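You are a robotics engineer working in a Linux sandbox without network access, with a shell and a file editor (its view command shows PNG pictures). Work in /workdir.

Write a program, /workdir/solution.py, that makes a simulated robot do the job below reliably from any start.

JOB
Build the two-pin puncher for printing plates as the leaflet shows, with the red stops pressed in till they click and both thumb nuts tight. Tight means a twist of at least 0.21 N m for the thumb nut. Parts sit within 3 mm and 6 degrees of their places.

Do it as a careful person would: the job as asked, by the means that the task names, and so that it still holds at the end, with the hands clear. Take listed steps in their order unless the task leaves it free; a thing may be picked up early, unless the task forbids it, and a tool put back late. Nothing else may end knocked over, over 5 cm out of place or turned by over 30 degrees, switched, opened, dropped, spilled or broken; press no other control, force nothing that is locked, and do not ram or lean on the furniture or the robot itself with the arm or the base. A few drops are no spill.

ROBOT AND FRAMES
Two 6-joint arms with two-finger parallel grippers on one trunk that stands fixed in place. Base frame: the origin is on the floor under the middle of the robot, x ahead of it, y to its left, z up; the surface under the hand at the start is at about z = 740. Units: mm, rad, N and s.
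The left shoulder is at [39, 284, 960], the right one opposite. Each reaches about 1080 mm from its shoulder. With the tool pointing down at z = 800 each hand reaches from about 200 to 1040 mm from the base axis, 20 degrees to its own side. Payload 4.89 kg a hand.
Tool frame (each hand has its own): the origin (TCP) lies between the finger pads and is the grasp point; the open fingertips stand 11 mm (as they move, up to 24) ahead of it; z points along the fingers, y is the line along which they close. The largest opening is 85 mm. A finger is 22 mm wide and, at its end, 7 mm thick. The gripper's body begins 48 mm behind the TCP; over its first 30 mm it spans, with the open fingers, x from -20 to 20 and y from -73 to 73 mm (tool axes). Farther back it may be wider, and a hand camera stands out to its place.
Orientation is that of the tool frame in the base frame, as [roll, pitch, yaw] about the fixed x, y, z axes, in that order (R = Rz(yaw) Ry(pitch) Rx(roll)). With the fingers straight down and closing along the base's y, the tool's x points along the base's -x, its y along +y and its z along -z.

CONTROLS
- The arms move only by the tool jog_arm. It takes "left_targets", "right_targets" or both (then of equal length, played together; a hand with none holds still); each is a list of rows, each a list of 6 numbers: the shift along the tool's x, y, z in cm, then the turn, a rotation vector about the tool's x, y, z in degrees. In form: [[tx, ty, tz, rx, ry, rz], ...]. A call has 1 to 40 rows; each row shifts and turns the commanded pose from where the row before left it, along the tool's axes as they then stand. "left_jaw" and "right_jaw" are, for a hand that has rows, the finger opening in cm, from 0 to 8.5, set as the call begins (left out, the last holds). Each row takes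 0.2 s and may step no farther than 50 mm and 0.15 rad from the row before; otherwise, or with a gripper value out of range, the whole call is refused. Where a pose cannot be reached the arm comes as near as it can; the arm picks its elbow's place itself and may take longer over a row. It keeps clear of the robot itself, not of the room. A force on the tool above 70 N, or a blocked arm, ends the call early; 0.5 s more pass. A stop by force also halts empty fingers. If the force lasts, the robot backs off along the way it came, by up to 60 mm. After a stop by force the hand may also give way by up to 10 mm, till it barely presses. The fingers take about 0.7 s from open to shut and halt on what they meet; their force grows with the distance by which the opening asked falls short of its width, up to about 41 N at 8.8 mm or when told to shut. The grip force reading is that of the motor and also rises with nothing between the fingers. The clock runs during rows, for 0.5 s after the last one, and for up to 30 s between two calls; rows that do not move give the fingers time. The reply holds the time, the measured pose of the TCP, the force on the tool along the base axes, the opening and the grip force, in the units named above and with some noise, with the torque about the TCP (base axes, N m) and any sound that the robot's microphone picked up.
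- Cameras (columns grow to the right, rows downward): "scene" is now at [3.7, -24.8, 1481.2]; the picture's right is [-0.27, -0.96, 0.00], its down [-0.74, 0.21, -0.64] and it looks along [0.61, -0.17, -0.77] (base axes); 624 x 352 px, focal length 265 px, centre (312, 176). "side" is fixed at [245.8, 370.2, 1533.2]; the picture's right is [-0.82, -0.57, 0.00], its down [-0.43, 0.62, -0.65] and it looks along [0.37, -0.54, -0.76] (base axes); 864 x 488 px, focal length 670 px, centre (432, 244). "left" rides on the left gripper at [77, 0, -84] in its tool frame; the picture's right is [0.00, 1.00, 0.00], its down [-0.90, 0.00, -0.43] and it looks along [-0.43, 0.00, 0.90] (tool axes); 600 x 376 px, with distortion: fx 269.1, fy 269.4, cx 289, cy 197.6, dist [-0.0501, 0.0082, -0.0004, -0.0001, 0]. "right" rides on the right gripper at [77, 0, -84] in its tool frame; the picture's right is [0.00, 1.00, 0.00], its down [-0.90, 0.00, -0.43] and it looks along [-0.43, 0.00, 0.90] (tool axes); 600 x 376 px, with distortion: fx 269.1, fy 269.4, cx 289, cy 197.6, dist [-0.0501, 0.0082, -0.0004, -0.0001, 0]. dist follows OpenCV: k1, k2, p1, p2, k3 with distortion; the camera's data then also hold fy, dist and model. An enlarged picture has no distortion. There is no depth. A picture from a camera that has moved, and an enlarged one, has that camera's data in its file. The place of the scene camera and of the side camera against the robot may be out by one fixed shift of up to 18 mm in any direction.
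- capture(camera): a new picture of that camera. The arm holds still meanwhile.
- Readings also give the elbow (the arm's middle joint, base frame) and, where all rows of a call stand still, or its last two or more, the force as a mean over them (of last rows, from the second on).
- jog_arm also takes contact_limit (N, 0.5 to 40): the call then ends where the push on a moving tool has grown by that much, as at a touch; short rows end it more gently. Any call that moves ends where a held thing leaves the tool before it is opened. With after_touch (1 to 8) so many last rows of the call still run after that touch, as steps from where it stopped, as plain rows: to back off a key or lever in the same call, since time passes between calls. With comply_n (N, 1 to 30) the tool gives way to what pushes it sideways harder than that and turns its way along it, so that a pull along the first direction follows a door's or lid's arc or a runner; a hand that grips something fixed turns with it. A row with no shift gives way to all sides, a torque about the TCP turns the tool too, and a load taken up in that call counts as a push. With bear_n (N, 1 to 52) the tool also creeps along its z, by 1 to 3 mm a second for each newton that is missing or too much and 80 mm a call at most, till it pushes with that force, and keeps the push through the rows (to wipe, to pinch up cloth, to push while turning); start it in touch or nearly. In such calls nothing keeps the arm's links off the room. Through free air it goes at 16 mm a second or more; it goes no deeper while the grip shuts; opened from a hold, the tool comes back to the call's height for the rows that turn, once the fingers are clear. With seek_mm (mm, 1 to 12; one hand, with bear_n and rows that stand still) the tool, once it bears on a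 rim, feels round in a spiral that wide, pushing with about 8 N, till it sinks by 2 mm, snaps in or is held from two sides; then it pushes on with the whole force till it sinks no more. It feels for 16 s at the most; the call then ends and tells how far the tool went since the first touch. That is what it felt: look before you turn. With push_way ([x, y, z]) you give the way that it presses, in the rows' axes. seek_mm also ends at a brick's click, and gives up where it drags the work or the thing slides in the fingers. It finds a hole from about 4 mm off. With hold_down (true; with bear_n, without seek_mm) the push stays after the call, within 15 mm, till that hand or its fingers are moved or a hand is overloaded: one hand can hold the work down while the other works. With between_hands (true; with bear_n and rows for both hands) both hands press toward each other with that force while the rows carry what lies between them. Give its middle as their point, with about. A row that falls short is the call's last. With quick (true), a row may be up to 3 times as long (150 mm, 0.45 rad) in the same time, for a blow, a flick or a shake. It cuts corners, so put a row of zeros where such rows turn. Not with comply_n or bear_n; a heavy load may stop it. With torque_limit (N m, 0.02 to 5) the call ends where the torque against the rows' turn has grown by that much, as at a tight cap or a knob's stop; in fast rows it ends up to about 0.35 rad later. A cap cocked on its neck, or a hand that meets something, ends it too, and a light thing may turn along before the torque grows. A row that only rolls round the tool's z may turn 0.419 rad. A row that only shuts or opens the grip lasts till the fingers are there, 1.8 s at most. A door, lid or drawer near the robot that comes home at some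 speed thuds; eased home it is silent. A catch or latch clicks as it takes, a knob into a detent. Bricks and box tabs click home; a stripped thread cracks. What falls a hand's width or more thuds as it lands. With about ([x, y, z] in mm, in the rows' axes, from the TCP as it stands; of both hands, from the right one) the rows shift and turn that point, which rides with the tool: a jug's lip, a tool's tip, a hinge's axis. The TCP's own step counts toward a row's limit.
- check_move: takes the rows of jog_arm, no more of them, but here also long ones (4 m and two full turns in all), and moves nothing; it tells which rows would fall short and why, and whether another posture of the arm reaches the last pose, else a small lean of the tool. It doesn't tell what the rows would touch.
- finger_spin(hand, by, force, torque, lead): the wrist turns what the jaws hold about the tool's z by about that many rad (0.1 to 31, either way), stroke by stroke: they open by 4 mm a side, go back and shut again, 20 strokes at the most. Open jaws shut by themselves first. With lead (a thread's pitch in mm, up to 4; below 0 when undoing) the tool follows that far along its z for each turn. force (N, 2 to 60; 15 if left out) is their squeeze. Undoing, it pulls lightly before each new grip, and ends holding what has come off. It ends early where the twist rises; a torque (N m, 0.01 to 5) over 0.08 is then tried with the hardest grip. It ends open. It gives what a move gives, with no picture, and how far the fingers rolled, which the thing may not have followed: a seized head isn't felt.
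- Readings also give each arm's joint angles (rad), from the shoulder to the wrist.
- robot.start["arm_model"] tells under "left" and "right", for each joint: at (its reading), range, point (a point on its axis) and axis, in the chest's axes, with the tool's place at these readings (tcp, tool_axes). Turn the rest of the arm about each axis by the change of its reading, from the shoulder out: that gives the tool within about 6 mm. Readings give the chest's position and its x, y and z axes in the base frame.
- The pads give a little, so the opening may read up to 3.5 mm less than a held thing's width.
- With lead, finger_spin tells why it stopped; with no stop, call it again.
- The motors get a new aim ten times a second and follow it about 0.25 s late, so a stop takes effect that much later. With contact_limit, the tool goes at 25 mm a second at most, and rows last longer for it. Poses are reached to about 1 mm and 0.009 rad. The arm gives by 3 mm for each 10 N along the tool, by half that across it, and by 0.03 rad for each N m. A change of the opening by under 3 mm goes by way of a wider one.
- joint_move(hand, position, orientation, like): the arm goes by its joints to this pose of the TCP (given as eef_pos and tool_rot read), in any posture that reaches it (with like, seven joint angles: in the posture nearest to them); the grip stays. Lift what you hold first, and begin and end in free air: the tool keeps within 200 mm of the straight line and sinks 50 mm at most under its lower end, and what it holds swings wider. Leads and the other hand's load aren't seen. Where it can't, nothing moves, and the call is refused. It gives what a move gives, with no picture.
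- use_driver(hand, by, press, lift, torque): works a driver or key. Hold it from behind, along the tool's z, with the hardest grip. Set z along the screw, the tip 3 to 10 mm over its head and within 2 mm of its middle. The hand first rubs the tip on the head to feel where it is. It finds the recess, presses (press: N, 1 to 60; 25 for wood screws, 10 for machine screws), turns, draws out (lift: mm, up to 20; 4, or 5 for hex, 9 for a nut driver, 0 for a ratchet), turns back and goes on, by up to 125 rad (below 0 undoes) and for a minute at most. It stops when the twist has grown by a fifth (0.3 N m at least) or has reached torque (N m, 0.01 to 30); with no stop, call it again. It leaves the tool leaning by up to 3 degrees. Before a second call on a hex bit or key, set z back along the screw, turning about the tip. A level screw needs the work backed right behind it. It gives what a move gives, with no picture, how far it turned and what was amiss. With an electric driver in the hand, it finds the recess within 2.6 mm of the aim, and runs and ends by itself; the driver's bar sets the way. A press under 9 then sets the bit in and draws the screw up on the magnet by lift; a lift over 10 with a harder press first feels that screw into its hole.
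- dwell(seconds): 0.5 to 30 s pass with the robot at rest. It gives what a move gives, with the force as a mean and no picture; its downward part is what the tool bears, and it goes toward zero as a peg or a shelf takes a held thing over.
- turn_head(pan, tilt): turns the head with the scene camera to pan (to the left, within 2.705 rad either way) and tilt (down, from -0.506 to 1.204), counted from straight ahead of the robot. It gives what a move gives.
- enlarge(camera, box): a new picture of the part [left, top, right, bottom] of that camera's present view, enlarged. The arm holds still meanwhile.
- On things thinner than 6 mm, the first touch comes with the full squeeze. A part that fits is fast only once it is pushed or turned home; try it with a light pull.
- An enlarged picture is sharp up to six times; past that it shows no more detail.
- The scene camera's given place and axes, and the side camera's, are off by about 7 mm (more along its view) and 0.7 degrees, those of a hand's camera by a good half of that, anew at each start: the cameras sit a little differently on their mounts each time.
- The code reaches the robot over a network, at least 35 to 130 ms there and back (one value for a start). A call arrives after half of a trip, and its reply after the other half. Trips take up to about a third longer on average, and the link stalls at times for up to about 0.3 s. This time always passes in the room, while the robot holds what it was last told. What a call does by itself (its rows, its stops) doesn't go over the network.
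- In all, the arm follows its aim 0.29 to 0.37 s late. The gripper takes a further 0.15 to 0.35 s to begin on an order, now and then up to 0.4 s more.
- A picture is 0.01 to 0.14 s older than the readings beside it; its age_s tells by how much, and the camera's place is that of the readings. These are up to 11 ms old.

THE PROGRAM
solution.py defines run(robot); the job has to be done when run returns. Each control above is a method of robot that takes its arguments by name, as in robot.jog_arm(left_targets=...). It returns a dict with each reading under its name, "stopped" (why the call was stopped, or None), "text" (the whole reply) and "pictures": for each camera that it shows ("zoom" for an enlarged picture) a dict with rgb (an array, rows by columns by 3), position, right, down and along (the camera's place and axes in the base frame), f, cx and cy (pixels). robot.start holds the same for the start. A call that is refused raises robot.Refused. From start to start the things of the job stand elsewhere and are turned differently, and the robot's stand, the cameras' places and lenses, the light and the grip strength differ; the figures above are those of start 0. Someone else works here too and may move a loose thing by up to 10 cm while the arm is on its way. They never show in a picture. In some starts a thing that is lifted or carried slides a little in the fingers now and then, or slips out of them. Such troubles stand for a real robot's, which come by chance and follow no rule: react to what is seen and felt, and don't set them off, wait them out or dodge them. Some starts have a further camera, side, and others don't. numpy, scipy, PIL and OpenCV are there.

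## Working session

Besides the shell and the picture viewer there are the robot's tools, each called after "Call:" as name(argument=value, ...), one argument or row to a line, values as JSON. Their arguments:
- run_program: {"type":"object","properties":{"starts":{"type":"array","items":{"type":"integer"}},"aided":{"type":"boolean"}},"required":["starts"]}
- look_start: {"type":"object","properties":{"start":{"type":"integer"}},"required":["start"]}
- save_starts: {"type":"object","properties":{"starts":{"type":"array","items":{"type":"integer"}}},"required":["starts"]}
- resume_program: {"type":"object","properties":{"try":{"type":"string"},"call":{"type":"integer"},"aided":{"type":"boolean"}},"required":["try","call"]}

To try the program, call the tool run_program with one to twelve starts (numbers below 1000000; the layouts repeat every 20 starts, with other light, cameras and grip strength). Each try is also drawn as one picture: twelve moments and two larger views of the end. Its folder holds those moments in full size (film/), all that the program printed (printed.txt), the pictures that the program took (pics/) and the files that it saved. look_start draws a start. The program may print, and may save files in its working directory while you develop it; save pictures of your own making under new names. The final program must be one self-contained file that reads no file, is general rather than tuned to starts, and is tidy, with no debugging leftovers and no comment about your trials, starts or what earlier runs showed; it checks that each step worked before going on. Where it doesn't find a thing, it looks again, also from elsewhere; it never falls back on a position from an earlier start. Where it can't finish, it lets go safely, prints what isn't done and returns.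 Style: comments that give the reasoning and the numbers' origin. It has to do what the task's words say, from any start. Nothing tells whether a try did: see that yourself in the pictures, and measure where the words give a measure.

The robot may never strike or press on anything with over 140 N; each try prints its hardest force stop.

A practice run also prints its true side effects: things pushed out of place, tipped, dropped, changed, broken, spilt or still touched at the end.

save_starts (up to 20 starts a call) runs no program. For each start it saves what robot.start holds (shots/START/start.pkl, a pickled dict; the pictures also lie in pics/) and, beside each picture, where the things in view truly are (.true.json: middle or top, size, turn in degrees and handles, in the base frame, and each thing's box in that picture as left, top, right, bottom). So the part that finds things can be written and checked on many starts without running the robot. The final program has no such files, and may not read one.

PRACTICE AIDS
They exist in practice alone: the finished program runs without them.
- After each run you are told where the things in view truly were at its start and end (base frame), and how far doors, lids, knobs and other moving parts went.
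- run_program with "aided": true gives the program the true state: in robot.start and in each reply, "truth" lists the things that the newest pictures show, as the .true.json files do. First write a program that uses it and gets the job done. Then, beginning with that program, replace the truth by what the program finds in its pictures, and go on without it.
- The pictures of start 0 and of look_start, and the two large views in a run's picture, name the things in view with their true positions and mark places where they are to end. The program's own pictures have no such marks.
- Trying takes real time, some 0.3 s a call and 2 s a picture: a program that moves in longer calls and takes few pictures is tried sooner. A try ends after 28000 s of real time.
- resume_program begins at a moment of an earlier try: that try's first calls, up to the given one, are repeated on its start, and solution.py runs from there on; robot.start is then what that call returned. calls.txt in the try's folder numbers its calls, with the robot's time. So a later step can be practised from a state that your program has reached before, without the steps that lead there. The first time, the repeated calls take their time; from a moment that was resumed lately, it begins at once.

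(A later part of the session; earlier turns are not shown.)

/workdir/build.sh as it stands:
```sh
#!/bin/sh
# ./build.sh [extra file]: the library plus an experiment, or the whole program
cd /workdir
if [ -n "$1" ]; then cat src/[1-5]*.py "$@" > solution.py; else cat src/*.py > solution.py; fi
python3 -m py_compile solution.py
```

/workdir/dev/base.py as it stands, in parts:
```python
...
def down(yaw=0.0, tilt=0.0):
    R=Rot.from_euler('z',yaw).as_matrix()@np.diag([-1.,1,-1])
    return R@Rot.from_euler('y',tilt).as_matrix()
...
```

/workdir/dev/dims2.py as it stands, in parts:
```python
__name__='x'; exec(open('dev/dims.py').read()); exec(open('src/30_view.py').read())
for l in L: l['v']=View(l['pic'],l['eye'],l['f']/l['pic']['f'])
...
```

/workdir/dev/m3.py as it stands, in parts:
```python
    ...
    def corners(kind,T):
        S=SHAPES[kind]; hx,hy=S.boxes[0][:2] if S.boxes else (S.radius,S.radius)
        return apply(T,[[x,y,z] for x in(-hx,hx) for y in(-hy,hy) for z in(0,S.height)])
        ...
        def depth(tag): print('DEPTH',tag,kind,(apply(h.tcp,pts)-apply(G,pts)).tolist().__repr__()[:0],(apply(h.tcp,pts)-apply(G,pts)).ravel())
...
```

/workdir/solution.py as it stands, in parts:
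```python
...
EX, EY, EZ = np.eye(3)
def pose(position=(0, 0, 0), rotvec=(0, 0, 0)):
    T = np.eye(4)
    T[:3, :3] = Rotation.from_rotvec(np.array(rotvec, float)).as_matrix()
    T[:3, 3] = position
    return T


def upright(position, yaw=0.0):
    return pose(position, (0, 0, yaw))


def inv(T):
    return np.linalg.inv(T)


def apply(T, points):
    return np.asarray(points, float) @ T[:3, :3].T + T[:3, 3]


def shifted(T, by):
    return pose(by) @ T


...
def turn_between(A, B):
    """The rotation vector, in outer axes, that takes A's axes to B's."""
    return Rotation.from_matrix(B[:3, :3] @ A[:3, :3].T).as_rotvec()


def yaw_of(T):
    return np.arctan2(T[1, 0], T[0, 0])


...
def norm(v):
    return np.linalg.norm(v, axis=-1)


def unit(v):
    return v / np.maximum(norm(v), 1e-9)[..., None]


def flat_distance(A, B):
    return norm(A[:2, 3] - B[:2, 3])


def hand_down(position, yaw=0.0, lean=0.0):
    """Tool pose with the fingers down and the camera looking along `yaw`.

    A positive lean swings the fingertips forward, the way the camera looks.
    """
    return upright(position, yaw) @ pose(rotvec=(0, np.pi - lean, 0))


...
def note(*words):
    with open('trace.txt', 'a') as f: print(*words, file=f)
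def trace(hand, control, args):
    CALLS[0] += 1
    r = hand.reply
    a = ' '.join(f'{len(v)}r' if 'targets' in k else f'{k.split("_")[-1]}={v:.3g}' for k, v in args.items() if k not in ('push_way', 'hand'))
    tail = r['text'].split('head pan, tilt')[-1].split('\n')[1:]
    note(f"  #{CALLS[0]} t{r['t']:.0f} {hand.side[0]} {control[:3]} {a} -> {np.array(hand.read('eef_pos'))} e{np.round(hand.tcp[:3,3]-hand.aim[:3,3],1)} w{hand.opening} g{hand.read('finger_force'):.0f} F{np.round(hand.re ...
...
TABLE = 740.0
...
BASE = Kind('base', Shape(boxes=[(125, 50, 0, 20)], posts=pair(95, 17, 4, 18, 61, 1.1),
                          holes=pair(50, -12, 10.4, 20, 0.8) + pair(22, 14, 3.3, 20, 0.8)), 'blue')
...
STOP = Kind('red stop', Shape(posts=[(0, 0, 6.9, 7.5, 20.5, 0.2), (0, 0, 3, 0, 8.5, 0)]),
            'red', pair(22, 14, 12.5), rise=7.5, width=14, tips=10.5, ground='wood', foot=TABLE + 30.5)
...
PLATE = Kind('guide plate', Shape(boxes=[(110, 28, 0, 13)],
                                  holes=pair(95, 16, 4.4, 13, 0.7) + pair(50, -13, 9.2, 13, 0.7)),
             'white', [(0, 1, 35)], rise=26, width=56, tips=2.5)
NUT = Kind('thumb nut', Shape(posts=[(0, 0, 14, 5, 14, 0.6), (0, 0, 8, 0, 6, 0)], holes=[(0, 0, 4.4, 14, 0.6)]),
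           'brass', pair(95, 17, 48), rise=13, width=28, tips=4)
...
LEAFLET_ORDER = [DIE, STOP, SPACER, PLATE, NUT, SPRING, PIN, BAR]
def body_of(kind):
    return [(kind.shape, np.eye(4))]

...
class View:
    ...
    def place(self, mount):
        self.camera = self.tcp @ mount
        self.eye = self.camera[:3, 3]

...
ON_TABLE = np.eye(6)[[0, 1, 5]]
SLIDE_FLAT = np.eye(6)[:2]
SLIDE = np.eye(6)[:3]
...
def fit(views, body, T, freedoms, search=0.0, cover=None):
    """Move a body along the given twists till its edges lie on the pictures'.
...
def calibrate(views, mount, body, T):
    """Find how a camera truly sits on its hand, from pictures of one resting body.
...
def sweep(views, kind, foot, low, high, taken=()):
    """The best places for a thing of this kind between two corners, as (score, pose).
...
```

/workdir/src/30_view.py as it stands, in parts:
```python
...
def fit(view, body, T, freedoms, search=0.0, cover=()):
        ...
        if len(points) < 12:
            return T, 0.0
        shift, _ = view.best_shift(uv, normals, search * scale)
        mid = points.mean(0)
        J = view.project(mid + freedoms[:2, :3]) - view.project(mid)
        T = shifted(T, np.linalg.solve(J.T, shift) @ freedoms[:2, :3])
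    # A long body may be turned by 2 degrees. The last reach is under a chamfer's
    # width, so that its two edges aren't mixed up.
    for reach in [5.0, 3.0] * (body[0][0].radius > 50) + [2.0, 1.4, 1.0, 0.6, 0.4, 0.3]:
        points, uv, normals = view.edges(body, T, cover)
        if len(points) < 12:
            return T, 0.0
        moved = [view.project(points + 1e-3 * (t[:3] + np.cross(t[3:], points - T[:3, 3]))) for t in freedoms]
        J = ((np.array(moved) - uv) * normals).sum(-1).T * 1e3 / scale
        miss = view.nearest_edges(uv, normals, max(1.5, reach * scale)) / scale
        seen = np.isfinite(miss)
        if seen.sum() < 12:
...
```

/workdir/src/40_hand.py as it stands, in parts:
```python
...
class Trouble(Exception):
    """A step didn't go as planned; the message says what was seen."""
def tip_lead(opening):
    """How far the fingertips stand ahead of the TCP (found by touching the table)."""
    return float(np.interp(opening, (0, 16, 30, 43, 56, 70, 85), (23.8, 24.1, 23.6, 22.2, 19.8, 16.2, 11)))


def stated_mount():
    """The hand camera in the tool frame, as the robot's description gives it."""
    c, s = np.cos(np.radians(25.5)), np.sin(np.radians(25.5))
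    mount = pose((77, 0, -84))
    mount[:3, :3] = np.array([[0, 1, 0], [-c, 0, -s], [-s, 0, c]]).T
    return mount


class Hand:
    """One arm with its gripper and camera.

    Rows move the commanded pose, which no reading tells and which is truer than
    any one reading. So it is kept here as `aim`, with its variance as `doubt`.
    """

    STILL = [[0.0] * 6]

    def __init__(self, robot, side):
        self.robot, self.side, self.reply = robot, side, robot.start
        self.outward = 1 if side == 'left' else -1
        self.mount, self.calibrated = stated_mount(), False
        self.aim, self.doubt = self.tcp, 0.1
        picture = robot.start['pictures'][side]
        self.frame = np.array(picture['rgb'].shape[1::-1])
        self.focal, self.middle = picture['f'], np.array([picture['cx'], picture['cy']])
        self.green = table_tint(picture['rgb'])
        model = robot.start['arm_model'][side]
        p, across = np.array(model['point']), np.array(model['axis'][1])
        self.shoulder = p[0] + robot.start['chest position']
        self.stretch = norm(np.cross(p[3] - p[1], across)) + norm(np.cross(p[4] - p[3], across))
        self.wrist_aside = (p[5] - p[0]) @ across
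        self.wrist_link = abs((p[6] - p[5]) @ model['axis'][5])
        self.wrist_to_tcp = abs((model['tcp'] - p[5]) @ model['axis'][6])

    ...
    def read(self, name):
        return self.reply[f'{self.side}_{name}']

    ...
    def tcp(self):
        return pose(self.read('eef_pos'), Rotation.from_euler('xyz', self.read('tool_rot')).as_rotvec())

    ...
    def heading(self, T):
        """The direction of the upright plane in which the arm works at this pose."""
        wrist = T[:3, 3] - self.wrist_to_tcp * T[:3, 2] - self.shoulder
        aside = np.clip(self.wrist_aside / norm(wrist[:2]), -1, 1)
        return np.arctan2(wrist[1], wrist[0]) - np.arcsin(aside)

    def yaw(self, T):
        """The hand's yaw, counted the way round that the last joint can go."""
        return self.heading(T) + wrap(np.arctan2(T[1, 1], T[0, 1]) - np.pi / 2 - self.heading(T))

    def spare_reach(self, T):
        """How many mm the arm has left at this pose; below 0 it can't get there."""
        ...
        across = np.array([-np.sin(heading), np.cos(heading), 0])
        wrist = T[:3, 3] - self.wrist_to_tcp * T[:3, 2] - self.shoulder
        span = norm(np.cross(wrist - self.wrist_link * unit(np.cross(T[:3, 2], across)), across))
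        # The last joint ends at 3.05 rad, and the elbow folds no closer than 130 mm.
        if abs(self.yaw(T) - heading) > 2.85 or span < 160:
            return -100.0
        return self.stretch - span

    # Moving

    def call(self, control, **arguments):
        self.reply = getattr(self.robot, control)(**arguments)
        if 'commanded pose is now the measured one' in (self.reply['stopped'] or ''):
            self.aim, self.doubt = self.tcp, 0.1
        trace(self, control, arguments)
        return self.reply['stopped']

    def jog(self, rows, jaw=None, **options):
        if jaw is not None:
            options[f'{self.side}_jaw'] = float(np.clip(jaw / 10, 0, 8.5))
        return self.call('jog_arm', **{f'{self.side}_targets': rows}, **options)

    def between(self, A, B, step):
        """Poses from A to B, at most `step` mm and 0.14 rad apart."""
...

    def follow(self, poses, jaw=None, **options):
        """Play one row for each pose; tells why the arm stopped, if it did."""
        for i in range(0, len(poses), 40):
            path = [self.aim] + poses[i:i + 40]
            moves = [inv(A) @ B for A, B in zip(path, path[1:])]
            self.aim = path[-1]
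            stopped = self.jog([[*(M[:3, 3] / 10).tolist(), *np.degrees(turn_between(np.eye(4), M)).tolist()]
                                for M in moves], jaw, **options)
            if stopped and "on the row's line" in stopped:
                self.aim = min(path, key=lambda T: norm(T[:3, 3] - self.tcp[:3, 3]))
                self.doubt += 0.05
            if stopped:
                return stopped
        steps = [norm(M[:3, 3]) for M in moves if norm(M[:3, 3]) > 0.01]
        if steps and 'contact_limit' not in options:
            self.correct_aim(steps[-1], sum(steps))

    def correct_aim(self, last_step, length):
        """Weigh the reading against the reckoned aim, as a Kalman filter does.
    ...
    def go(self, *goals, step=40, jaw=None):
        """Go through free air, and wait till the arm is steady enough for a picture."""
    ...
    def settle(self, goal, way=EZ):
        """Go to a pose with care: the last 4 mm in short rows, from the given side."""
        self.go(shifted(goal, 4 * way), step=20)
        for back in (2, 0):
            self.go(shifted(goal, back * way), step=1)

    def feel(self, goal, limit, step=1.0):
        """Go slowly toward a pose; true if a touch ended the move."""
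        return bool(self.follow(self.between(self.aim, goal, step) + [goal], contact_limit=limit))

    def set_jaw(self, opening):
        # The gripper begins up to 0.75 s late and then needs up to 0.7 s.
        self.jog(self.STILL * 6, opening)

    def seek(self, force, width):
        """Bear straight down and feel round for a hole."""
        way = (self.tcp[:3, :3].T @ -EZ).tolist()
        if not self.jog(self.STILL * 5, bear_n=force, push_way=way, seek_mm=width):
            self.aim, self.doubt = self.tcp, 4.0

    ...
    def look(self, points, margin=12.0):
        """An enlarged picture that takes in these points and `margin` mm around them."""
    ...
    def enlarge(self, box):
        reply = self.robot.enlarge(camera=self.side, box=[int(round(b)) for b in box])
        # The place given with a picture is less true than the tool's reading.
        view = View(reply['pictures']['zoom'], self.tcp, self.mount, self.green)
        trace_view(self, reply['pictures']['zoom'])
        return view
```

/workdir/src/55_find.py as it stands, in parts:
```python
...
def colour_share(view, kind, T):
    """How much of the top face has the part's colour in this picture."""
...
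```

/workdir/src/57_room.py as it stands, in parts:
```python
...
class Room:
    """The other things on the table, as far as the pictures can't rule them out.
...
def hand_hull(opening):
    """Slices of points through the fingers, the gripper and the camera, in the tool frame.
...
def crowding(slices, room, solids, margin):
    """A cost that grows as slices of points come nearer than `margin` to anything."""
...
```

View /workdir/pics/a.png

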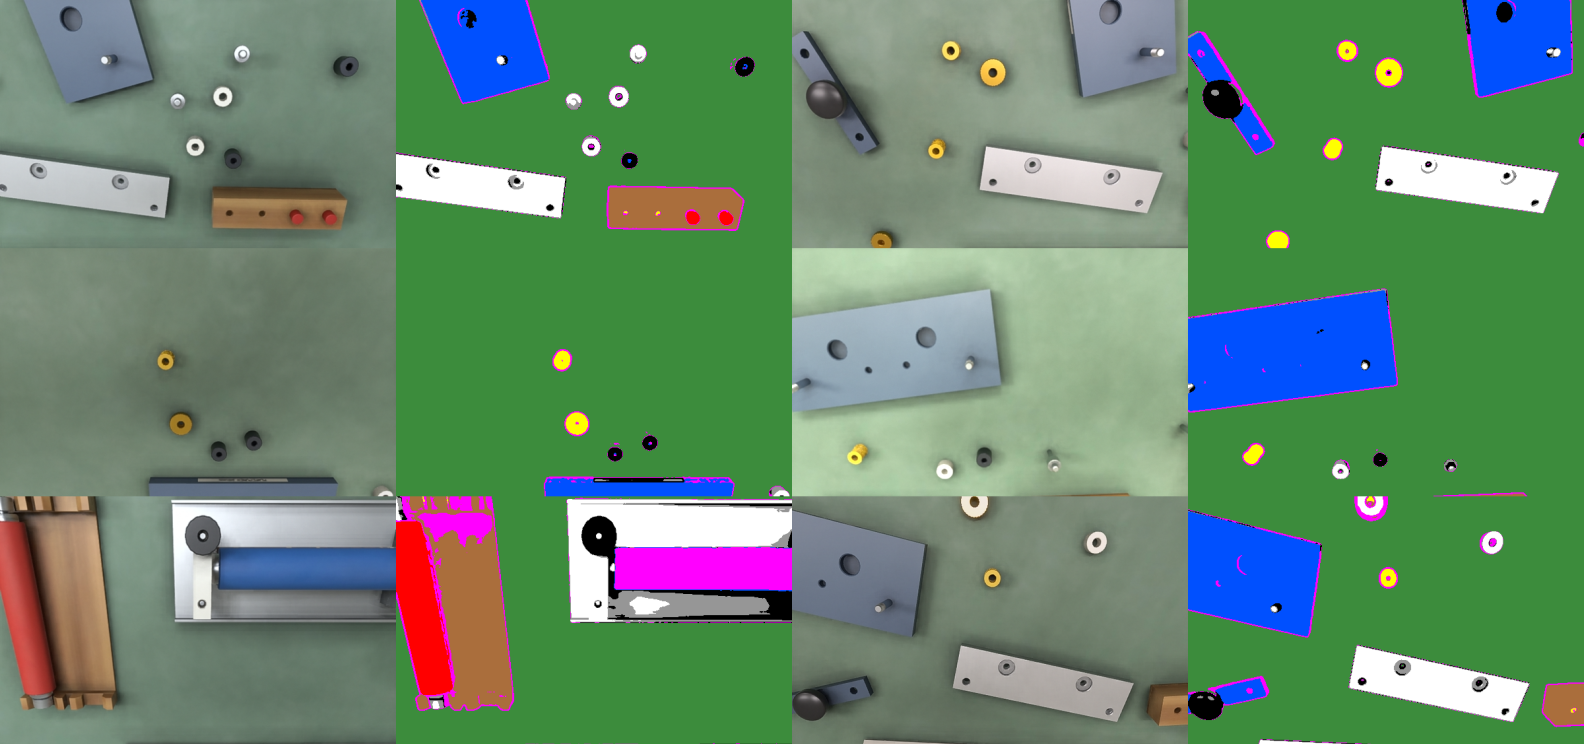

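```bash
cd /workdir && python3 - <<'E'
p='src/30_view.py'; s=open(p).read()
s=s.replace("for reach in [5.0, 3.0] * (body[0][0].radius > 50) + [2.0, 1.4, 1.0, 0.6, 0.4, 0.3]:","for reach in (5.0, 3.0, 2.0, 1.4, 1.0, 0.6, 0.4, 0.3)[0 if body[0][0].boxes else 2:]:")
open(p,'w').write(s)
E
time OMP_NUM_THREADS=1 python3 dev/s7.py uncal
```

```text
0 base:3.6,-0.4 plate:3.7,-0.6 bar:3.6,0.1 stop:4.1,-89.0 stop:4.1,-89.0 die:3.2,-180.0 die:4.1,68.0 spring:3.2,77.0 spring:3.6,140.0 spacer:4.5,149.0 nut:5.0,-153.0 nut:4.2,177.0 pin:3.6,152.0 t9+0.6 | 1 base:4.5,-0.0 plate:3.6,0.1 bar:4.3,-0.7 stop:6.1,-122.0 stop:4.1,-122.0 die:5.0,21.0 die:3.2,68.0 spring:7.1,59.0 spring:7.1,179.0 spacer:4.1,126.0 spacer:5.8,-38.0 nut:5.0,53.0 nut:5.8,139.0 pin:4.1,65.0 t6+0.5 | 2 base:4.6,-0.0 plate:3.4,-0.1 bar:4.9,-0.4 stop:5.4,-85.0 stop:4.5,-85.0 die:4.5,-121.0 die:4.2,-128.0 spring:5.0,129.0 spring:4.0,-145.0 spacer:5.4,126.0 spacer:3.6,-106.0 nut:5.0,-31.0 nut:3.2,-118.0 pin:5.0,149.0 pin:3.6,-39.0 t6+0.5 | 3 base:3.1,0.3 bar:5.3,-0.6 stop:3.6,-96.0 die:3.6,-173.0 spacer:3.6,-41.0 spacer:3.6,-151.0 nut:4.0,-144.0 t6+0.5 | 4 plate:3.5,-0.4 stop:4.2,-87.0 stop:4.2,-87.0 die:4.2,94.0 die:3.2,16.0 spring:3.2,17.0 spacer:4.2,43.0 t6+0.5 | 5 bar:6.7,0.6 spring:3.2,-123.0 spring:6.4,111.0 spacer:n=1 nut:n=3 nut:5.0,9.0 t6+0.5 | 6 plate:3.6,-0.1 stop:4.5,-103.0 stop:4.2,-103.0 die:5.0,56.0 die:5.0,-23.0 spacer:3.2,-149.0 spacer:5.4,149.0 nut:5.4,158.0 pin:4.5,-109.0 pin:3.6,-164.0 t7+0.5 | 7 spring:4.2,-80.0 t6+0.5 | 8 bar:4.0,0.4 nut:4.2,-172.0 t6+0.5 | 9 plate:3.2,0.4 stop:4.5,-90.0 die:5.0,33.0 die:5.0,75.0 spring:n=3 spring:3.6,-102.0 spring:4.5,-71.0 spacer:n=1 spacer:4.5,177.0 nut:n=3 pin:5.4,142.0 pin:5.1,19.0 t6+0.5 | 10 stop:4.0,-76.0 stop:3.2,-76.0 die:3.2,-152.0 t6+0.5 | 11 die:3.2,-84.0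 die:3.6,23.0 spring:4.1,-60.0 spacer:4.5,63.0 nut:3.2,-171.0 t6+0.4 | 12 plate:8.2,-0.6 bar:7.4,-0.7 spring:7.1,-56.0 nut:6.3,88.0 nut:5.8,104.0 t6+0.6 | 13 base:4.7,0.4 plate:5.3,0.2 bar:3.0,-0.1 stop:4.0,-93.0 stop:4.0,-93.0 die:5.1,-100.0 die:4.5,-141.0 spring:6.3,-99.0 spring:6.3,-43.0 spacer:5.1,-92.0 spacer:6.0,-104.0 nut:n=1 nut:4.1,-170.0 pin:5.0,-20.0 pin:6.1,-34.0 t6+0.5 | 14 plate:3.9,-0.6 bar:5.5,-0.5 die:4.5,121.0 spring:n=3 spring:6.4,-60.0 spring:5.7,-2.0 nut:5.7,-69.0 t6+0.6 | 15 base:3.2,-0.6 bar:5.9,-0.2 stop:n=1 stop:3.2,-89.0 die:3.6,33.0 nut:5.7,35.0 nut:4.1,38.0 t6+0.5 | 16 base:3.1,0.3 stop:4.2,-107.0 stop:4.2,-107.0 spring:3.2,177.0 spring:3.2,57.0 nut:3.2,-78.0 pin:4.5,-171.0 t6+0.4 | 17 plate:3.1,-0.4 bar:4.5,0.3 die:3.2,-162.0 spring:3.2,-137.0 spring:5.0,-70.0 spacer:4.5,-105.0 nut:4.2,-4.0 nut:5.0,93.0 t7+0.9 | 18 base:3.5,0.6 plate:3.2,0.1 bar:4.3,-0.2 stop:3.2,-84.0 stop:3.2,-84.0 spring:7.6,115.0 spring:5.1,172.0 spacer:4.0,-31.0 pin:4.5,20.0 pin:3.6,-146.0 t6+0.6 | 19 bar:9.8,0.4 stop:4.1,-89.0 stop:4.5,-89.0 spring:3.6,-105.0 spring:5.0,164.0 spacer:3.6,120.0 nut:4.5,61.0 t7+0.5
real	1m44.483s
user	3m4.235s
sys	0m3.735s
```

```bash
cd /workdir && OMP_NUM_THREADS=1 python3 dev/s7.py
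```

```text
0 t6+0.6 | 1 t7+0.6 | 2 t6+0.5 | 3 t6+0.6 | 4 plate:3.5,-0.4 stop:4.2,-87.0 stop:4.2,-87.0 die:4.2,94.0 die:3.2,16.0 spring:3.2,17.0 spacer:4.2,43.0 t7+0.5 | 5 t6+0.5 | 6 t8+0.5 | 7 t6+0.7 | 8 t6+0.5 | 9 t6+0.5 | 10 t6+0.5 | 11 t6+0.5 | 12 t6+0.5 | 13 t6+0.5 | 14 t6+0.5 | 15 t6+0.5 | 16 t6+0.5 | 17 t6+0.5 | 18 spring:3.2,115.0 t6+0.5 | 19 t6+0.5
```

View /workdir/pics/a.png

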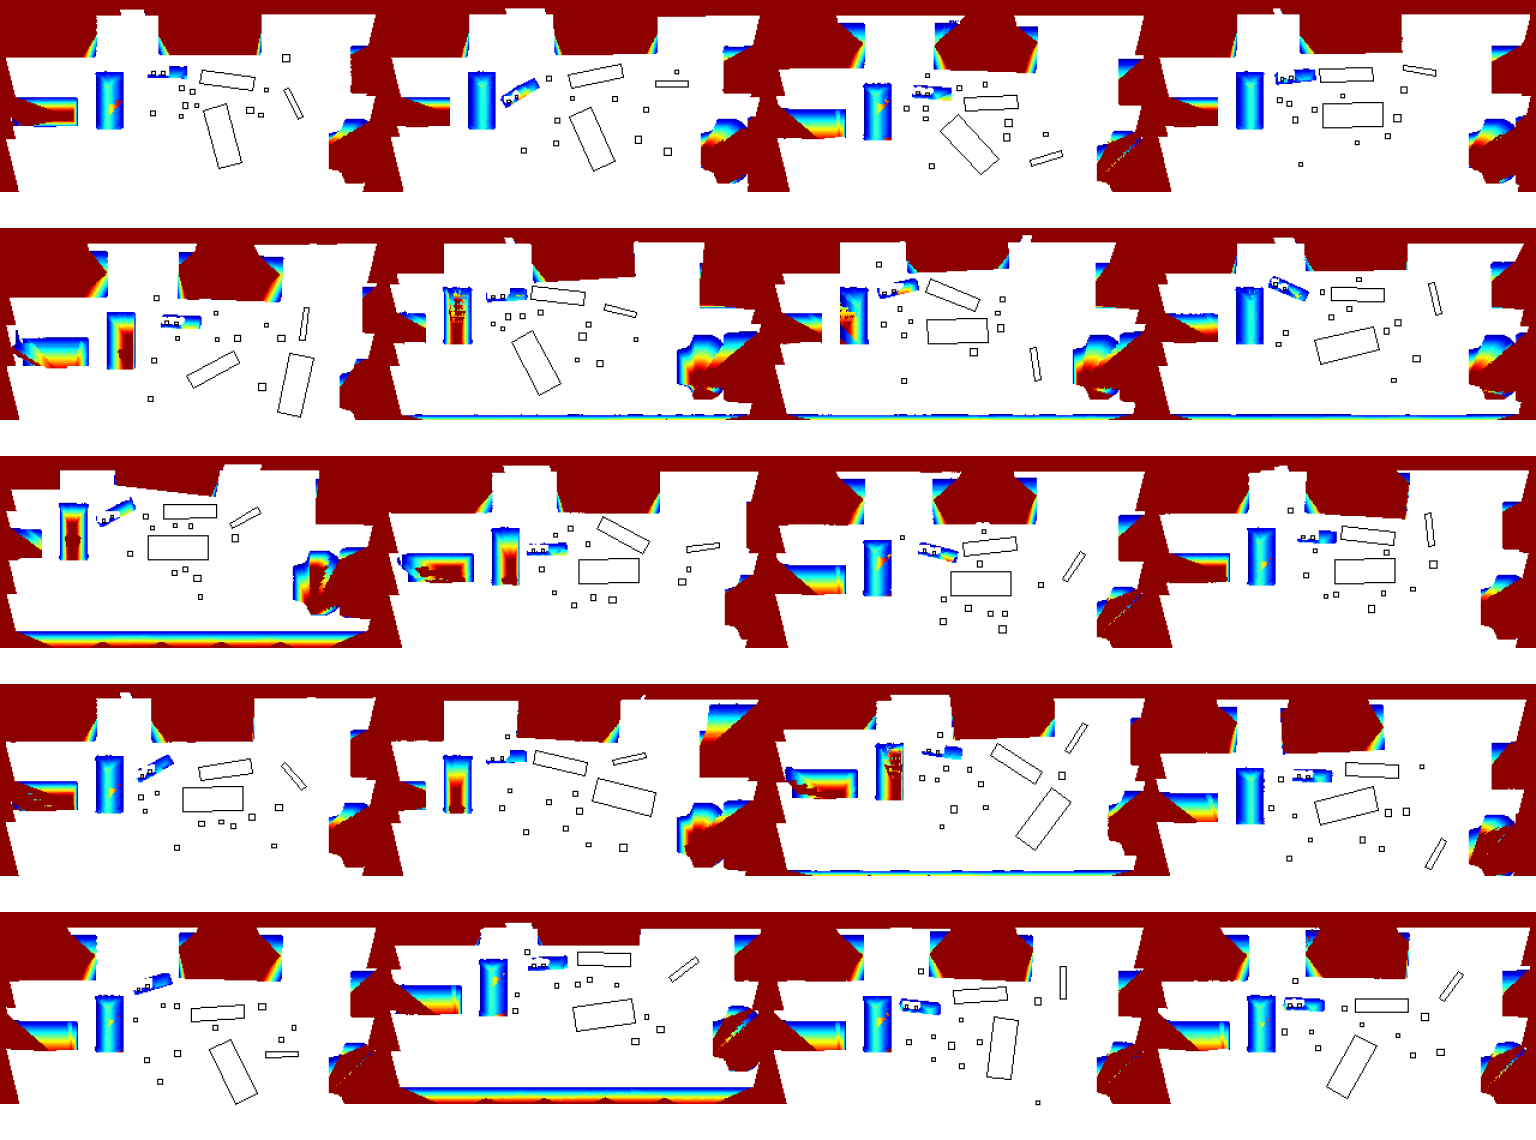

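```bash
cd /workdir
python3 - <<'E'
p='src/40_hand.py'; s=open(p).read()
s=s.replace('''        self.aim, self.doubt = self.tcp, 0.1
        picture =''','''        self.aim, self.doubt = self.tcp, 0.1
        self.load, self.heard, self.survey = None, '', []
        picture =''')
s=s.replace('''    # Moving
''','''    def within_reach(self, T):
        """The pose, drawn toward the shoulder as far as it has to be."""
        inward = unit((self.shoulder - T[:3, 3]) * (1, 1, 0))
        return shifted(T, inward * np.clip(1.3 * (15 - self.spare_reach(T)), 0, 120))

    def can_go(self, *goals):
        """Ask the robot, which also knows where it would run into itself."""
        path = self.way(goals, 60)
        rows = rows_between([self.aim] + path[::-(len(path) // 40 + 1)][::-1])
        return 'fall short' not in self.robot.check_move(**{f'{self.side}_targets': rows})['text']

    # Moving
''')
s=s.replace('''        trace(self, control, arguments)
        return self.reply['stopped']
''','''        trace(self, control, arguments)
        self.heard += self.reply.get('heard') or ''
        if self.load and ('left the tool' in (self.reply['stopped'] or '')
                          or self.opening < self.load.kind.width / 2):
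            lost, self.load = self.load, None
            self.aim, self.doubt = self.tcp, 1.0
            raise Trouble(f'the {lost.kind.name} slipped out of the {self.side} hand')
        return self.reply['stopped']
''')
s=s.replace('''    def follow(self''','''    def way(self, goals, step):
        """Poses through all the goals; each comes twice, as the lagging arm would cut corners."""
        path = [self.aim]
        for goal in goals:
            path += self.between(path[-1], goal, step) + [goal]
        return path[1:]

    def follow(self''')
s=s.replace('''            moves = [inv(A) @ B for A, B in zip(path, path[1:])]
            self.aim = path[-1]
            stopped = self.jog([[*(M[:3, 3] / 10).tolist(), *np.degrees(turn_between(np.eye(4), M)).tolist()]
                                for M in moves], jaw, **options)
''','''            self.aim = path[-1]
            stopped = self.jog(rows_between(path), jaw, **options)
''')
s=s.replace('''        steps = [norm(M[:3, 3]) for M in moves if norm(M[:3, 3]) > 0.01]
        if steps and 'contact_limit' not in options:
            self.correct_aim(steps[-1], sum(steps))
''','''        steps = norm(np.diff([T[:3, 3] for T in [start] + poses], axis=0))
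        if steps.max() > 0.01 and 'contact_limit' not in options:
            self.correct_aim(steps[steps > 0.01][-1], steps.sum())
''')
s=s.replace('''tells why the arm stopped, if it did."""
''','''tells why the arm stopped, if it did."""
        start = self.aim
''')
s=s.replace('''            path = [self.aim]
            for goal in goals:
                # The pause at each corner keeps the arm, which lags, from cutting it.
                path += self.between(path[-1], goal, step) + [goal]
            stopped = self.follow(path[1:] + [goal] * 2, jaw)
''','''            goal = goals[-1]
            stopped = self.follow(self.way(goals, step) + [goal] * 2, jaw)
''')
s=s.replace('''        return bool(self.follow(self.between(self.aim, goal, step) + [goal], contact_limit=limit))''','''        return bool(self.follow(self.way([goal], step), contact_limit=limit))''')
s=s.replace('''class Hand:
''','''def rows_between(poses):
    moves = [inv(A) @ B for A, B in zip(poses, poses[1:])]
    return [[*(M[:3, 3] / 10).tolist(), *np.degrees(turn_between(np.eye(4), M)).tolist()] for M in moves]


class Hand:
''')
s=s.replace('''    def set_jaw(self''','''    def rise(self, by, step=10, jaw=None):
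        self.go(shifted(self.aim, by * EZ), step=step, jaw=jaw)

    def set_jaw(self''')
open(p,'w').write(s)
E
cat > src/60_bench.py <<'E'

# ------------------------------------------------- the bench and its survey

class Part(NamedTuple):
    kind: Kind
    pose: np.ndarray


class Bench:
    """What is known of the table, and how the hands get about over it."""

    HIGH = TABLE + 330  # the fingertips clear the leaflets by 50 mm

    def __init__(self, robot):
        self.hands = [Hand(robot, side) for side in ('left', 'right')]
        self.room, self.base, self.loose = None, None, []
        self.built = []  # the mounted parts, with their poses in the base's frame

    def body(self):
        return body_of(BASE) + [(part.kind.shape, part.pose) for part in self.built]

    def solids(self, but=None):
        mounted = [] if self.base is None else [(shape, self.base @ T) for shape, T in self.body()]
        return mounted + [(part.kind.shape, part.pose) for part in self.loose if part is not but]

    # Getting about

    def park(self, hand):
        """Out to the hand's own side, where the other has the whole table to itself."""
        spot = hand_down((340, 640 * hand.outward, self.HIGH))
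        if flat_distance(hand.aim, spot) > 20:
            self.travel(hand, spot, 85)

    def use(self, hand):
        self.park(self.hands[hand is self.hands[0]])

    def travel(self, hand, goal, opening=None, drop=0):
        """Go to a pose by the shortest route that is clear, the last `drop` mm straight down."""
        hull = hand_hull(opening or hand.opening)
        if hand.load:
            hull = np.vstack([hull, load_hull(hand.load)])
        above, solids = shifted(goal, drop * EZ), self.solids()

        def lifted(T, height, back):
            lowest = apply(T, hull)[..., 2].min()
            return hand.within_reach(shifted(T, (-back, 0, max(0, TABLE + height - lowest))))

        def cost(route):
            path = hand.way(route, 25)
            if min(map(hand.spare_reach, path)) < min(5, hand.spare_reach(hand.aim) - 1):
                return np.inf
            return len(path) + sum(crowding(apply(T, hull), self.room, solids, 20) for T in path)

        # Over the loose parts, over the puncher, over the gumming unit, over everything;
        # drawn back toward the robot, a route goes round a leaflet.
        ways = itertools.product((80, 145, 220, 315), (0, 90)) if self.room else [(315, 0)]
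        routes = [[lifted(hand.aim, height, 0), lifted(hand.aim, height, back),
                   lifted(above, height, back), lifted(above, height, 0), above] for height, back in ways]
        routes = [[b for a, b in zip([hand.aim] + r, r) if not np.allclose(a, b)] + [above] for r in routes]
        costs = sorted((cost(route), i) for i, route in enumerate(routes + [[above]] * bool(self.room)))
        for price, i in costs[:4]:
            route = (routes[i] if i < len(routes) else [above]) + [goal]
            if price < np.inf and hand.can_go(*route):
                note('  route', i, round(price))
                return hand.go(*route, jaw=opening)
        raise Trouble(f'the {hand.side} hand has no way to {np.round(goal[:3, 3])}')

    # Finding things

    def survey(self):
        """Pictures of the whole table from above, each spot in two or more of them."""
        for hand, rows in zip(self.hands, ((500, 250, 0), (-500, -250))):
            self.use(hand)
            hand.survey = []
            for i, y in enumerate(rows):
                for x in (350, 520, 690, 860)[::(1, -1)[i % 2]]:
                    # Leaning the camera forward makes up for what the arm can't reach.
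                    tried = (hand_down((x - 300 * lean, y, self.HIGH), 0, lean) for lean in np.arange(0, 1, 0.05))
                    goal = next(T for T in tried if hand.spare_reach(T) > 15)
                    hand.go(goal, jaw=85) if hand.survey else self.travel(hand, goal, 85)
                    # The part of the picture that looks nearly straight down, twice enlarged.
                    hand.survey.append(hand.enlarge(np.tile(hand.middle, 2) + (-150, -158, 150, 30)))

    def views(self):
        return [view for hand in self.hands for view in hand.survey]

    def find_base(self):
        found = sweep(self.views(), BASE, AREA)
        if not found:
            raise Trouble('the base is not to be seen')
        self.base = found[0]
        self.room = Room(self.views(), self.solids())

    def calibrate_cameras(self):
        """Learn each hand camera's place from views of the bare base, the nearer arm first."""
        middle, known = apply(self.base, (0, 0, 20)), False
        for hand in sorted(self.hands, key=lambda h: -h.spare_reach(hand_down(middle))):
            self.use(hand)
            views = []
            # Yaws and leans far apart, and the base in different parts of the picture.
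            for turn, lean, offset in ((0, -0.3, (0, 0, 300)), (-1.5, 0, (60, 0, 280)), (0.4, 0.25, (-70, 0, 300)),
                                       (1.5, 0, (50, -30, 270)), (1.3, -0.3, (-60, 0, 330))):
                for ease in np.linspace(0, 1, 5):  # toward a look from afar
                    T = hand_down(middle, hand.heading(hand_down(middle)) + turn * (1 - ease),
                                  lean + (0.5 - lean) * ease)
                    T = shifted(T, middle - apply(T @ hand.mount, offset))
                    clear = not crowding(apply(T, hand_hull(85)), self.room, self.solids(), 20)
                    if clear and hand.spare_reach(T) > 15 and norm(T[:2, 3] - self.hands[hand is self.hands[0]].aim[:2, 3]) > 300:
                        self.travel(hand, T)
                        views.append(hand.look(apply(self.base, BASE.shape.corners)))
                        break
            if len(views) < 3:
                continue
            mount, base, miss = calibrate(views, hand.mount, body_of(BASE), self.base, known)
            note('CAL', hand.side, len(views), base[:3, 3], np.degrees(yaw_of(base)), miss, (inv(stated_mount()) @ mount)[:3, 3])
            if not miss < 0.5:
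                raise Trouble(f'the {hand.side} camera\'s views of the base disagree by {miss:.1f} mm')
            hand.mount, hand.calibrated, self.base, known = mount, True, base, True
            for view in hand.survey:
                view.place(mount)

    def wanted(self, kind):
        return len(kind.seats) - sum(part.kind is kind for part in self.built)

    def find_parts(self):
        self.loose = []
        for kind in SEARCH_ORDER:
            if self.wanted(kind):
                found = sweep(self.views(), kind, AREA, self.solids())
                self.loose += [Part(kind, T) for T in found[:self.wanted(kind)]]
        self.room = Room(self.views(), self.solids())
        note('FOUND', [(p.kind.name, *np.round(p.pose[:2, 3]).astype(int).tolist()) for p in self.loose])

E
cat >> src/57_room.py <<'E'

def load_hull(load):
    """Two more such slices, for the top and the bottom of a held part."""
    grid = np.array(list(itertools.product(np.linspace(-1, 1, 9), np.linspace(-1, 1, 3), [1])))
    return apply(load.grip, [grid * corner for corner in load.kind.shape.corners[-2:]])

E
cat > src/70_job.py <<'E'

# ------------------------------------------------------------------ the job

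class Load:
    """A held part: its pose in the tool frame, and what the camera made of that."""

    def __init__(self, part, grip):
        self.kind, self.origin, self.grip, self.seen = part.kind, part.pose, grip, grip


def grip_pose(kind, T, turn, lean):
    """The tool's pose to hold a part at T; leaning, a fingertip's corner reaches lower."""
    tips = T[:3, 3] + (kind.tips + 11 * np.sin(abs(lean))) * EZ
    return hand_down(tips, yaw_of(T) + turn, lean) @ pose(-tip_lead(kind.width) * EZ)


def freedoms_of(kind):
    return ON_TABLE if kind.shape.boxes else SLIDE_FLAT


class Job(Bench):

    # Planning

    def awkwardness(self, hand, kind, T, turn, lean, solids, headroom):
        """What it costs to hold a part so: a tight spot, a twisted wrist, a stretched arm."""
        grip = grip_pose(kind, T, turn, lean)
        spare = min(hand.spare_reach(grip), hand.spare_reach(shifted(grip, headroom * EZ)))
        if spare < 10:
            return np.inf
        return (crowding(apply(grip, hand_hull(kind.width + 14)), self.room, solids, 10)
                + 3 * (hand.yaw(grip) - hand.heading(grip)) ** 2 + max(0, 80 - spare) / 6)

    def plans(self, kind, parts, targets):
        """Ways to bring one of the parts to one of the targets, the easiest first."""
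        plans = []
        for hand, lean in itertools.product(self.hands, np.radians((0, 8, 16, 24))):
            at_parts = [np.array([self.awkwardness(hand, kind, part.pose, turn, lean, self.solids(part), 75)
                                  for turn in kind.turns]) for part in parts]
            at_targets = [np.array([self.awkwardness(hand, kind, T, turn, lean, self.solids(), kind.rise + 45)
                                    for turn in kind.turns]) for T in targets]
            for (part, taking), (T, setting) in itertools.product(zip(parts, at_parts), zip(targets, at_targets)):
                costs = taking[:, None] + setting
                if kind is PLATE:  # the only part that doesn't fit turned round
                    costs[0, 1] = costs[1, 0] = np.inf
                a, b = np.unravel_index(costs.argmin(), costs.shape)
                cost = costs[a, b] + 100 * lean + 200 * (not hand.calibrated) + 5 * (hand.aim[2, 3] > self.HIGH - 20)
                if cost < np.inf:
                    plans.append((cost, hand, part, kind.turns[a], lean,
                                  T @ upright((0, 0, 0), kind.turns[b] - kind.turns[a])))
        for cost, hand, part, turn, lean, target in sorted(plans, key=lambda plan: plan[0]):
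            self.use(hand)
            ends = [grip_pose(kind, T, turn, lean) for T in (part.pose, target)]
            if hand.can_go(*(shifted(T, up * EZ) for T in ends for up in (50, 0))):
                note(f'===== {kind.name} {hand.side} cost {cost:.0f} lean {np.degrees(lean):.0f} yaws', [round(hand.yaw(T) - hand.heading(T), 2) for T in ends], part.pose[:2, 3], 'spare', [round(hand.spare_reach(T)) for T in ends])
                return hand, part, turn, lean, target

    # Taking a part

    def pick(self, hand, part, turn, lean):
        kind, body = part.kind, body_of(part.kind)
        over = kind.shape.height - kind.tips + 12
        self.travel(hand, shifted(grip_pose(kind, part.pose, turn, lean), over * EZ), kind.width + 14, drop=40)
        view = hand.look(apply(part.pose, kind.shape.corners), 12)
        T, share = fit(view, body, part.pose, freedoms_of(kind), 8)
        colour = colour_share(view, kind, T)
        note('LOOK', T[:3, 3] - part.pose[:3, 3], round(share, 2), round(colour, 2))
        if share < 0.45 or colour < 0.4:
            raise Trouble(f'the {kind.name} is not where it was seen')
        grip = grip_pose(kind, T, turn, lean)
        hand.settle(shifted(grip, (over - 8) * EZ))
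        if hand.feel(grip, 4, step=2):
            hand.rise(over)
            raise Trouble(f'the fingers met something at the {kind.name}')
        hand.set_jaw(0)
        if not -4 < hand.opening - kind.width < 2:
            width = hand.opening
            hand.set_jaw(kind.width + 14)
            hand.rise(over)
            raise Trouble(f'the fingers shut to {width:.1f} mm on the {kind.name}')
        # While the part still stands, its height is known, and one picture fixes it well.
        view = hand.look(apply(T, kind.shape.corners), 8)
        held, share = fit(view, body, T, freedoms_of(kind), 3)
        hand.load = Load(Part(kind, held), inv(hand.tcp) @ held)
        hand.load.seen, free = self.see_load(hand, view, 0)
        note('GRIP', held[:3, 3] - T[:3, 3], hand.load.grip[:3, 3], round(share, 2), 'free', (hand.load.seen - hand.load.grip)[:3, 3], np.degrees(turn_between(hand.load.grip, hand.load.seen)), round(free, 2))
        self.loose = [other for other in self.loose if other is not part]
        hand.rise(12, step=4)

    @staticmethod
    def see_load(hand, view, search):
        """The held part's pose in the tool frame; between the pads it can slide and tip."""
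        load, axes = hand.load, hand.tcp[:3, :3].T
        tipping = axes if load.kind.shape.boxes else axes[1:2]
        freedoms = np.vstack([np.c_[axes, 0 * axes], np.c_[0 * tipping, tipping]])
        T, share = fit(view, body_of(load.kind), hand.tcp @ load.seen, freedoms, search)
        return inv(hand.tcp) @ T, share

    def check_load(self, hand):
        """Allow for a part that has slid in the fingers.

        Only the change since the grasp is used, so the fit's own bias drops out.
        """
        load = hand.load
        view = hand.look(apply(hand.tcp @ load.seen, load.kind.shape.corners), 8)
        now, share = self.see_load(hand, view, 5)
        foot = load.kind.shape.corners[::2]
        slid = norm(apply(now, foot) - apply(load.seen, foot)).max()
        note('INHAND', (now - load.seen)[:3, 3], np.degrees(turn_between(load.seen, now)), 'slid', round(slid, 2), round(share, 2))
        if share > 0.4 and slid > 1.2:
            load.grip, load.seen = now @ inv(load.seen) @ load.grip, now

    # Mounting it

    def check_base(self, hand):
        view = hand.look(apply(self.base, BASE.shape.corners))
        cover = [(hand.load.kind.shape, hand.tcp @ hand.load.grip)] if hand.load else []
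        T, share = fit(view, self.body(), self.base, ON_TABLE, 4, cover)
        ends = np.array(NUT.seats)
        moved = norm(apply(T, ends) - apply(self.base, ends)).max()
        note('BASE', T[:3, 3] - self.base[:3, 3], 'moved', round(moved, 2), round(share, 2))
        if share > 0.4 and moved > 1.0:
            self.base = T

    def insert(self, hand, target):
        """Lower the held part into its place; true if it got to the full depth."""
        kind = hand.load.kind
        self.check_load(hand)
        goal = target @ inv(hand.load.grip)

        def short():
            note('DEPTH', apply(inv(target), apply(hand.tcp @ hand.load.grip, kind.shape.corners[::2]).mean(0)), hand.heard)
            return (hand.tcp @ hand.load.grip)[2, 3] - target[2, 3] > (9 if kind is NUT else 2)

        hand.settle(shifted(goal, (kind.rise + 3) * EZ))
        hand.heard = ''
        hand.feel(shifted(goal, -3 * EZ), 8 if kind is STOP else 4)
        for _ in range(2):
            if not short():
                return True
            hand.seek(10, 3)
        if not short():
            return True
        hand.go(shifted(hand.aim, (goal[2, 3] + kind.rise + 12 - hand.aim[2, 3]) * EZ), step=4)
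        return False

    def release(self, hand):
        kind, hand.load = hand.load.kind, None
        hand.set_jaw(kind.width + 10)
        hand.rise(kind.shape.height - kind.tips + 8, step=5)

    def see_mounted(self, hand, kind, seat):
        T = self.base @ seat
        view = hand.look(apply(T, kind.shape.corners), 10)
        cover = [(part.kind.shape, self.base @ part.pose) for part in self.built if part.pose is not seat]
        found, share = fit(view, body_of(kind), T, SLIDE, 4, cover)
        note('PLACED', kind.name, (inv(T) @ found)[:3, 3], round(share, 2))
        return (inv(T) @ found)[:3, 3], share

    def mount(self, kind):
        free = [seat for seat in kind.seats if not any(np.allclose(seat, part.pose[:3, 3]) for part in self.built)]
        parts = [part for part in self.loose if part.kind is kind]
        if not parts:
            raise Trouble(f'no loose {kind.name} is to be seen')
        plan = self.plans(kind, parts, [self.base @ pose(seat) for seat in free])
        if not plan:
            raise Trouble(f'no hand reaches the {kind.name} and its place')
        hand, part, turn, lean, target = plan
        seat = inv(self.base) @ target
        self.pick(hand, part, turn, lean)
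        for attempt in range(4):
            hover = shifted(self.base @ seat @ inv(hand.load.grip), (kind.rise + 12) * EZ)
            if kind is PLATE:  # it would hide the base
                self.travel(hand, hand.within_reach(shifted(hover, 30 * EZ - 70 * hover[:3, 1] * np.sign(hover[0, 1]))))
                self.check_base(hand)
            self.travel(hand, hover, drop=0 if attempt else 30)
            if kind is not PLATE:
                self.check_base(hand)
            if self.insert(hand, self.base @ seat):
                break
        else:
            raise Trouble(f'the {kind.name} does not go in')
        self.release(hand)
        self.built.append(Part(kind, seat))
        self.see_mounted(hand, kind, seat)
        if kind is NUT:
            self.tighten(seat)

    def tighten(self, seat):
        T = self.base @ seat
        solids = [s for s in self.solids() if not np.allclose(s[1], T)]
        cost, hand, turn = min(((self.awkwardness(hand, NUT, T, turn, 0, solids, 45), hand, turn)
                                for hand in self.hands for turn in NUT.turns), key=lambda way: way[0])
        self.use(hand)
        for _ in range(5):
            self.travel(hand, shifted(grip_pose(NUT, self.base @ seat, turn, 0), 30 * EZ), NUT.width + 10)
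            self.check_base(hand)
            offset, share = self.see_mounted(hand, NUT, seat)
            hand.settle(shifted(grip_pose(NUT, self.base @ seat, turn, 0), np.clip(offset[2], 0, 8) * EZ))
            note('JOINT', hand.read('joint angles')[-1])
            stopped = hand.call('finger_spin', hand=hand.side, by=31, force=30, torque=0.3, lead=1.25)
            hand.aim, hand.doubt = hand.tcp, 1.0
            note('SPIN', hand.read('joint angles')[-1], (inv(grip_pose(NUT, self.base @ seat, turn, 0)) @ hand.tcp)[:3, 3], hand.reply['text'].split('head pan, tilt')[-1], stopped)
            hand.rise(25, step=5)
            if 'twist' in hand.reply['text'] or 'torque' in hand.reply['text']:
                break
        self.check_base(hand)
        self.see_mounted(hand, NUT, seat)

    def run(self):
        self.survey()
        self.find_base()
        self.calibrate_cameras()
        self.find_parts()
        troubles = 0
        for kind in LEAFLET_ORDER:
            while self.wanted(kind):
                try:
                    self.mount(kind)
                except Trouble as trouble:
                    print(trouble)
                    note('TROUBLE', trouble)
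                    troubles += 1
                    if troubles > 2 or any(hand.load for hand in self.hands):
                        return
                    self.survey()
                    self.find_parts()
        for hand in self.hands:
            self.park(hand)


def run(robot):
    Job(robot).run()
E
./build.sh && python3 -c "
import solution" && python3 -m pyflakes solution.py 2>/dev/null | head
```

```text
(no output)
```

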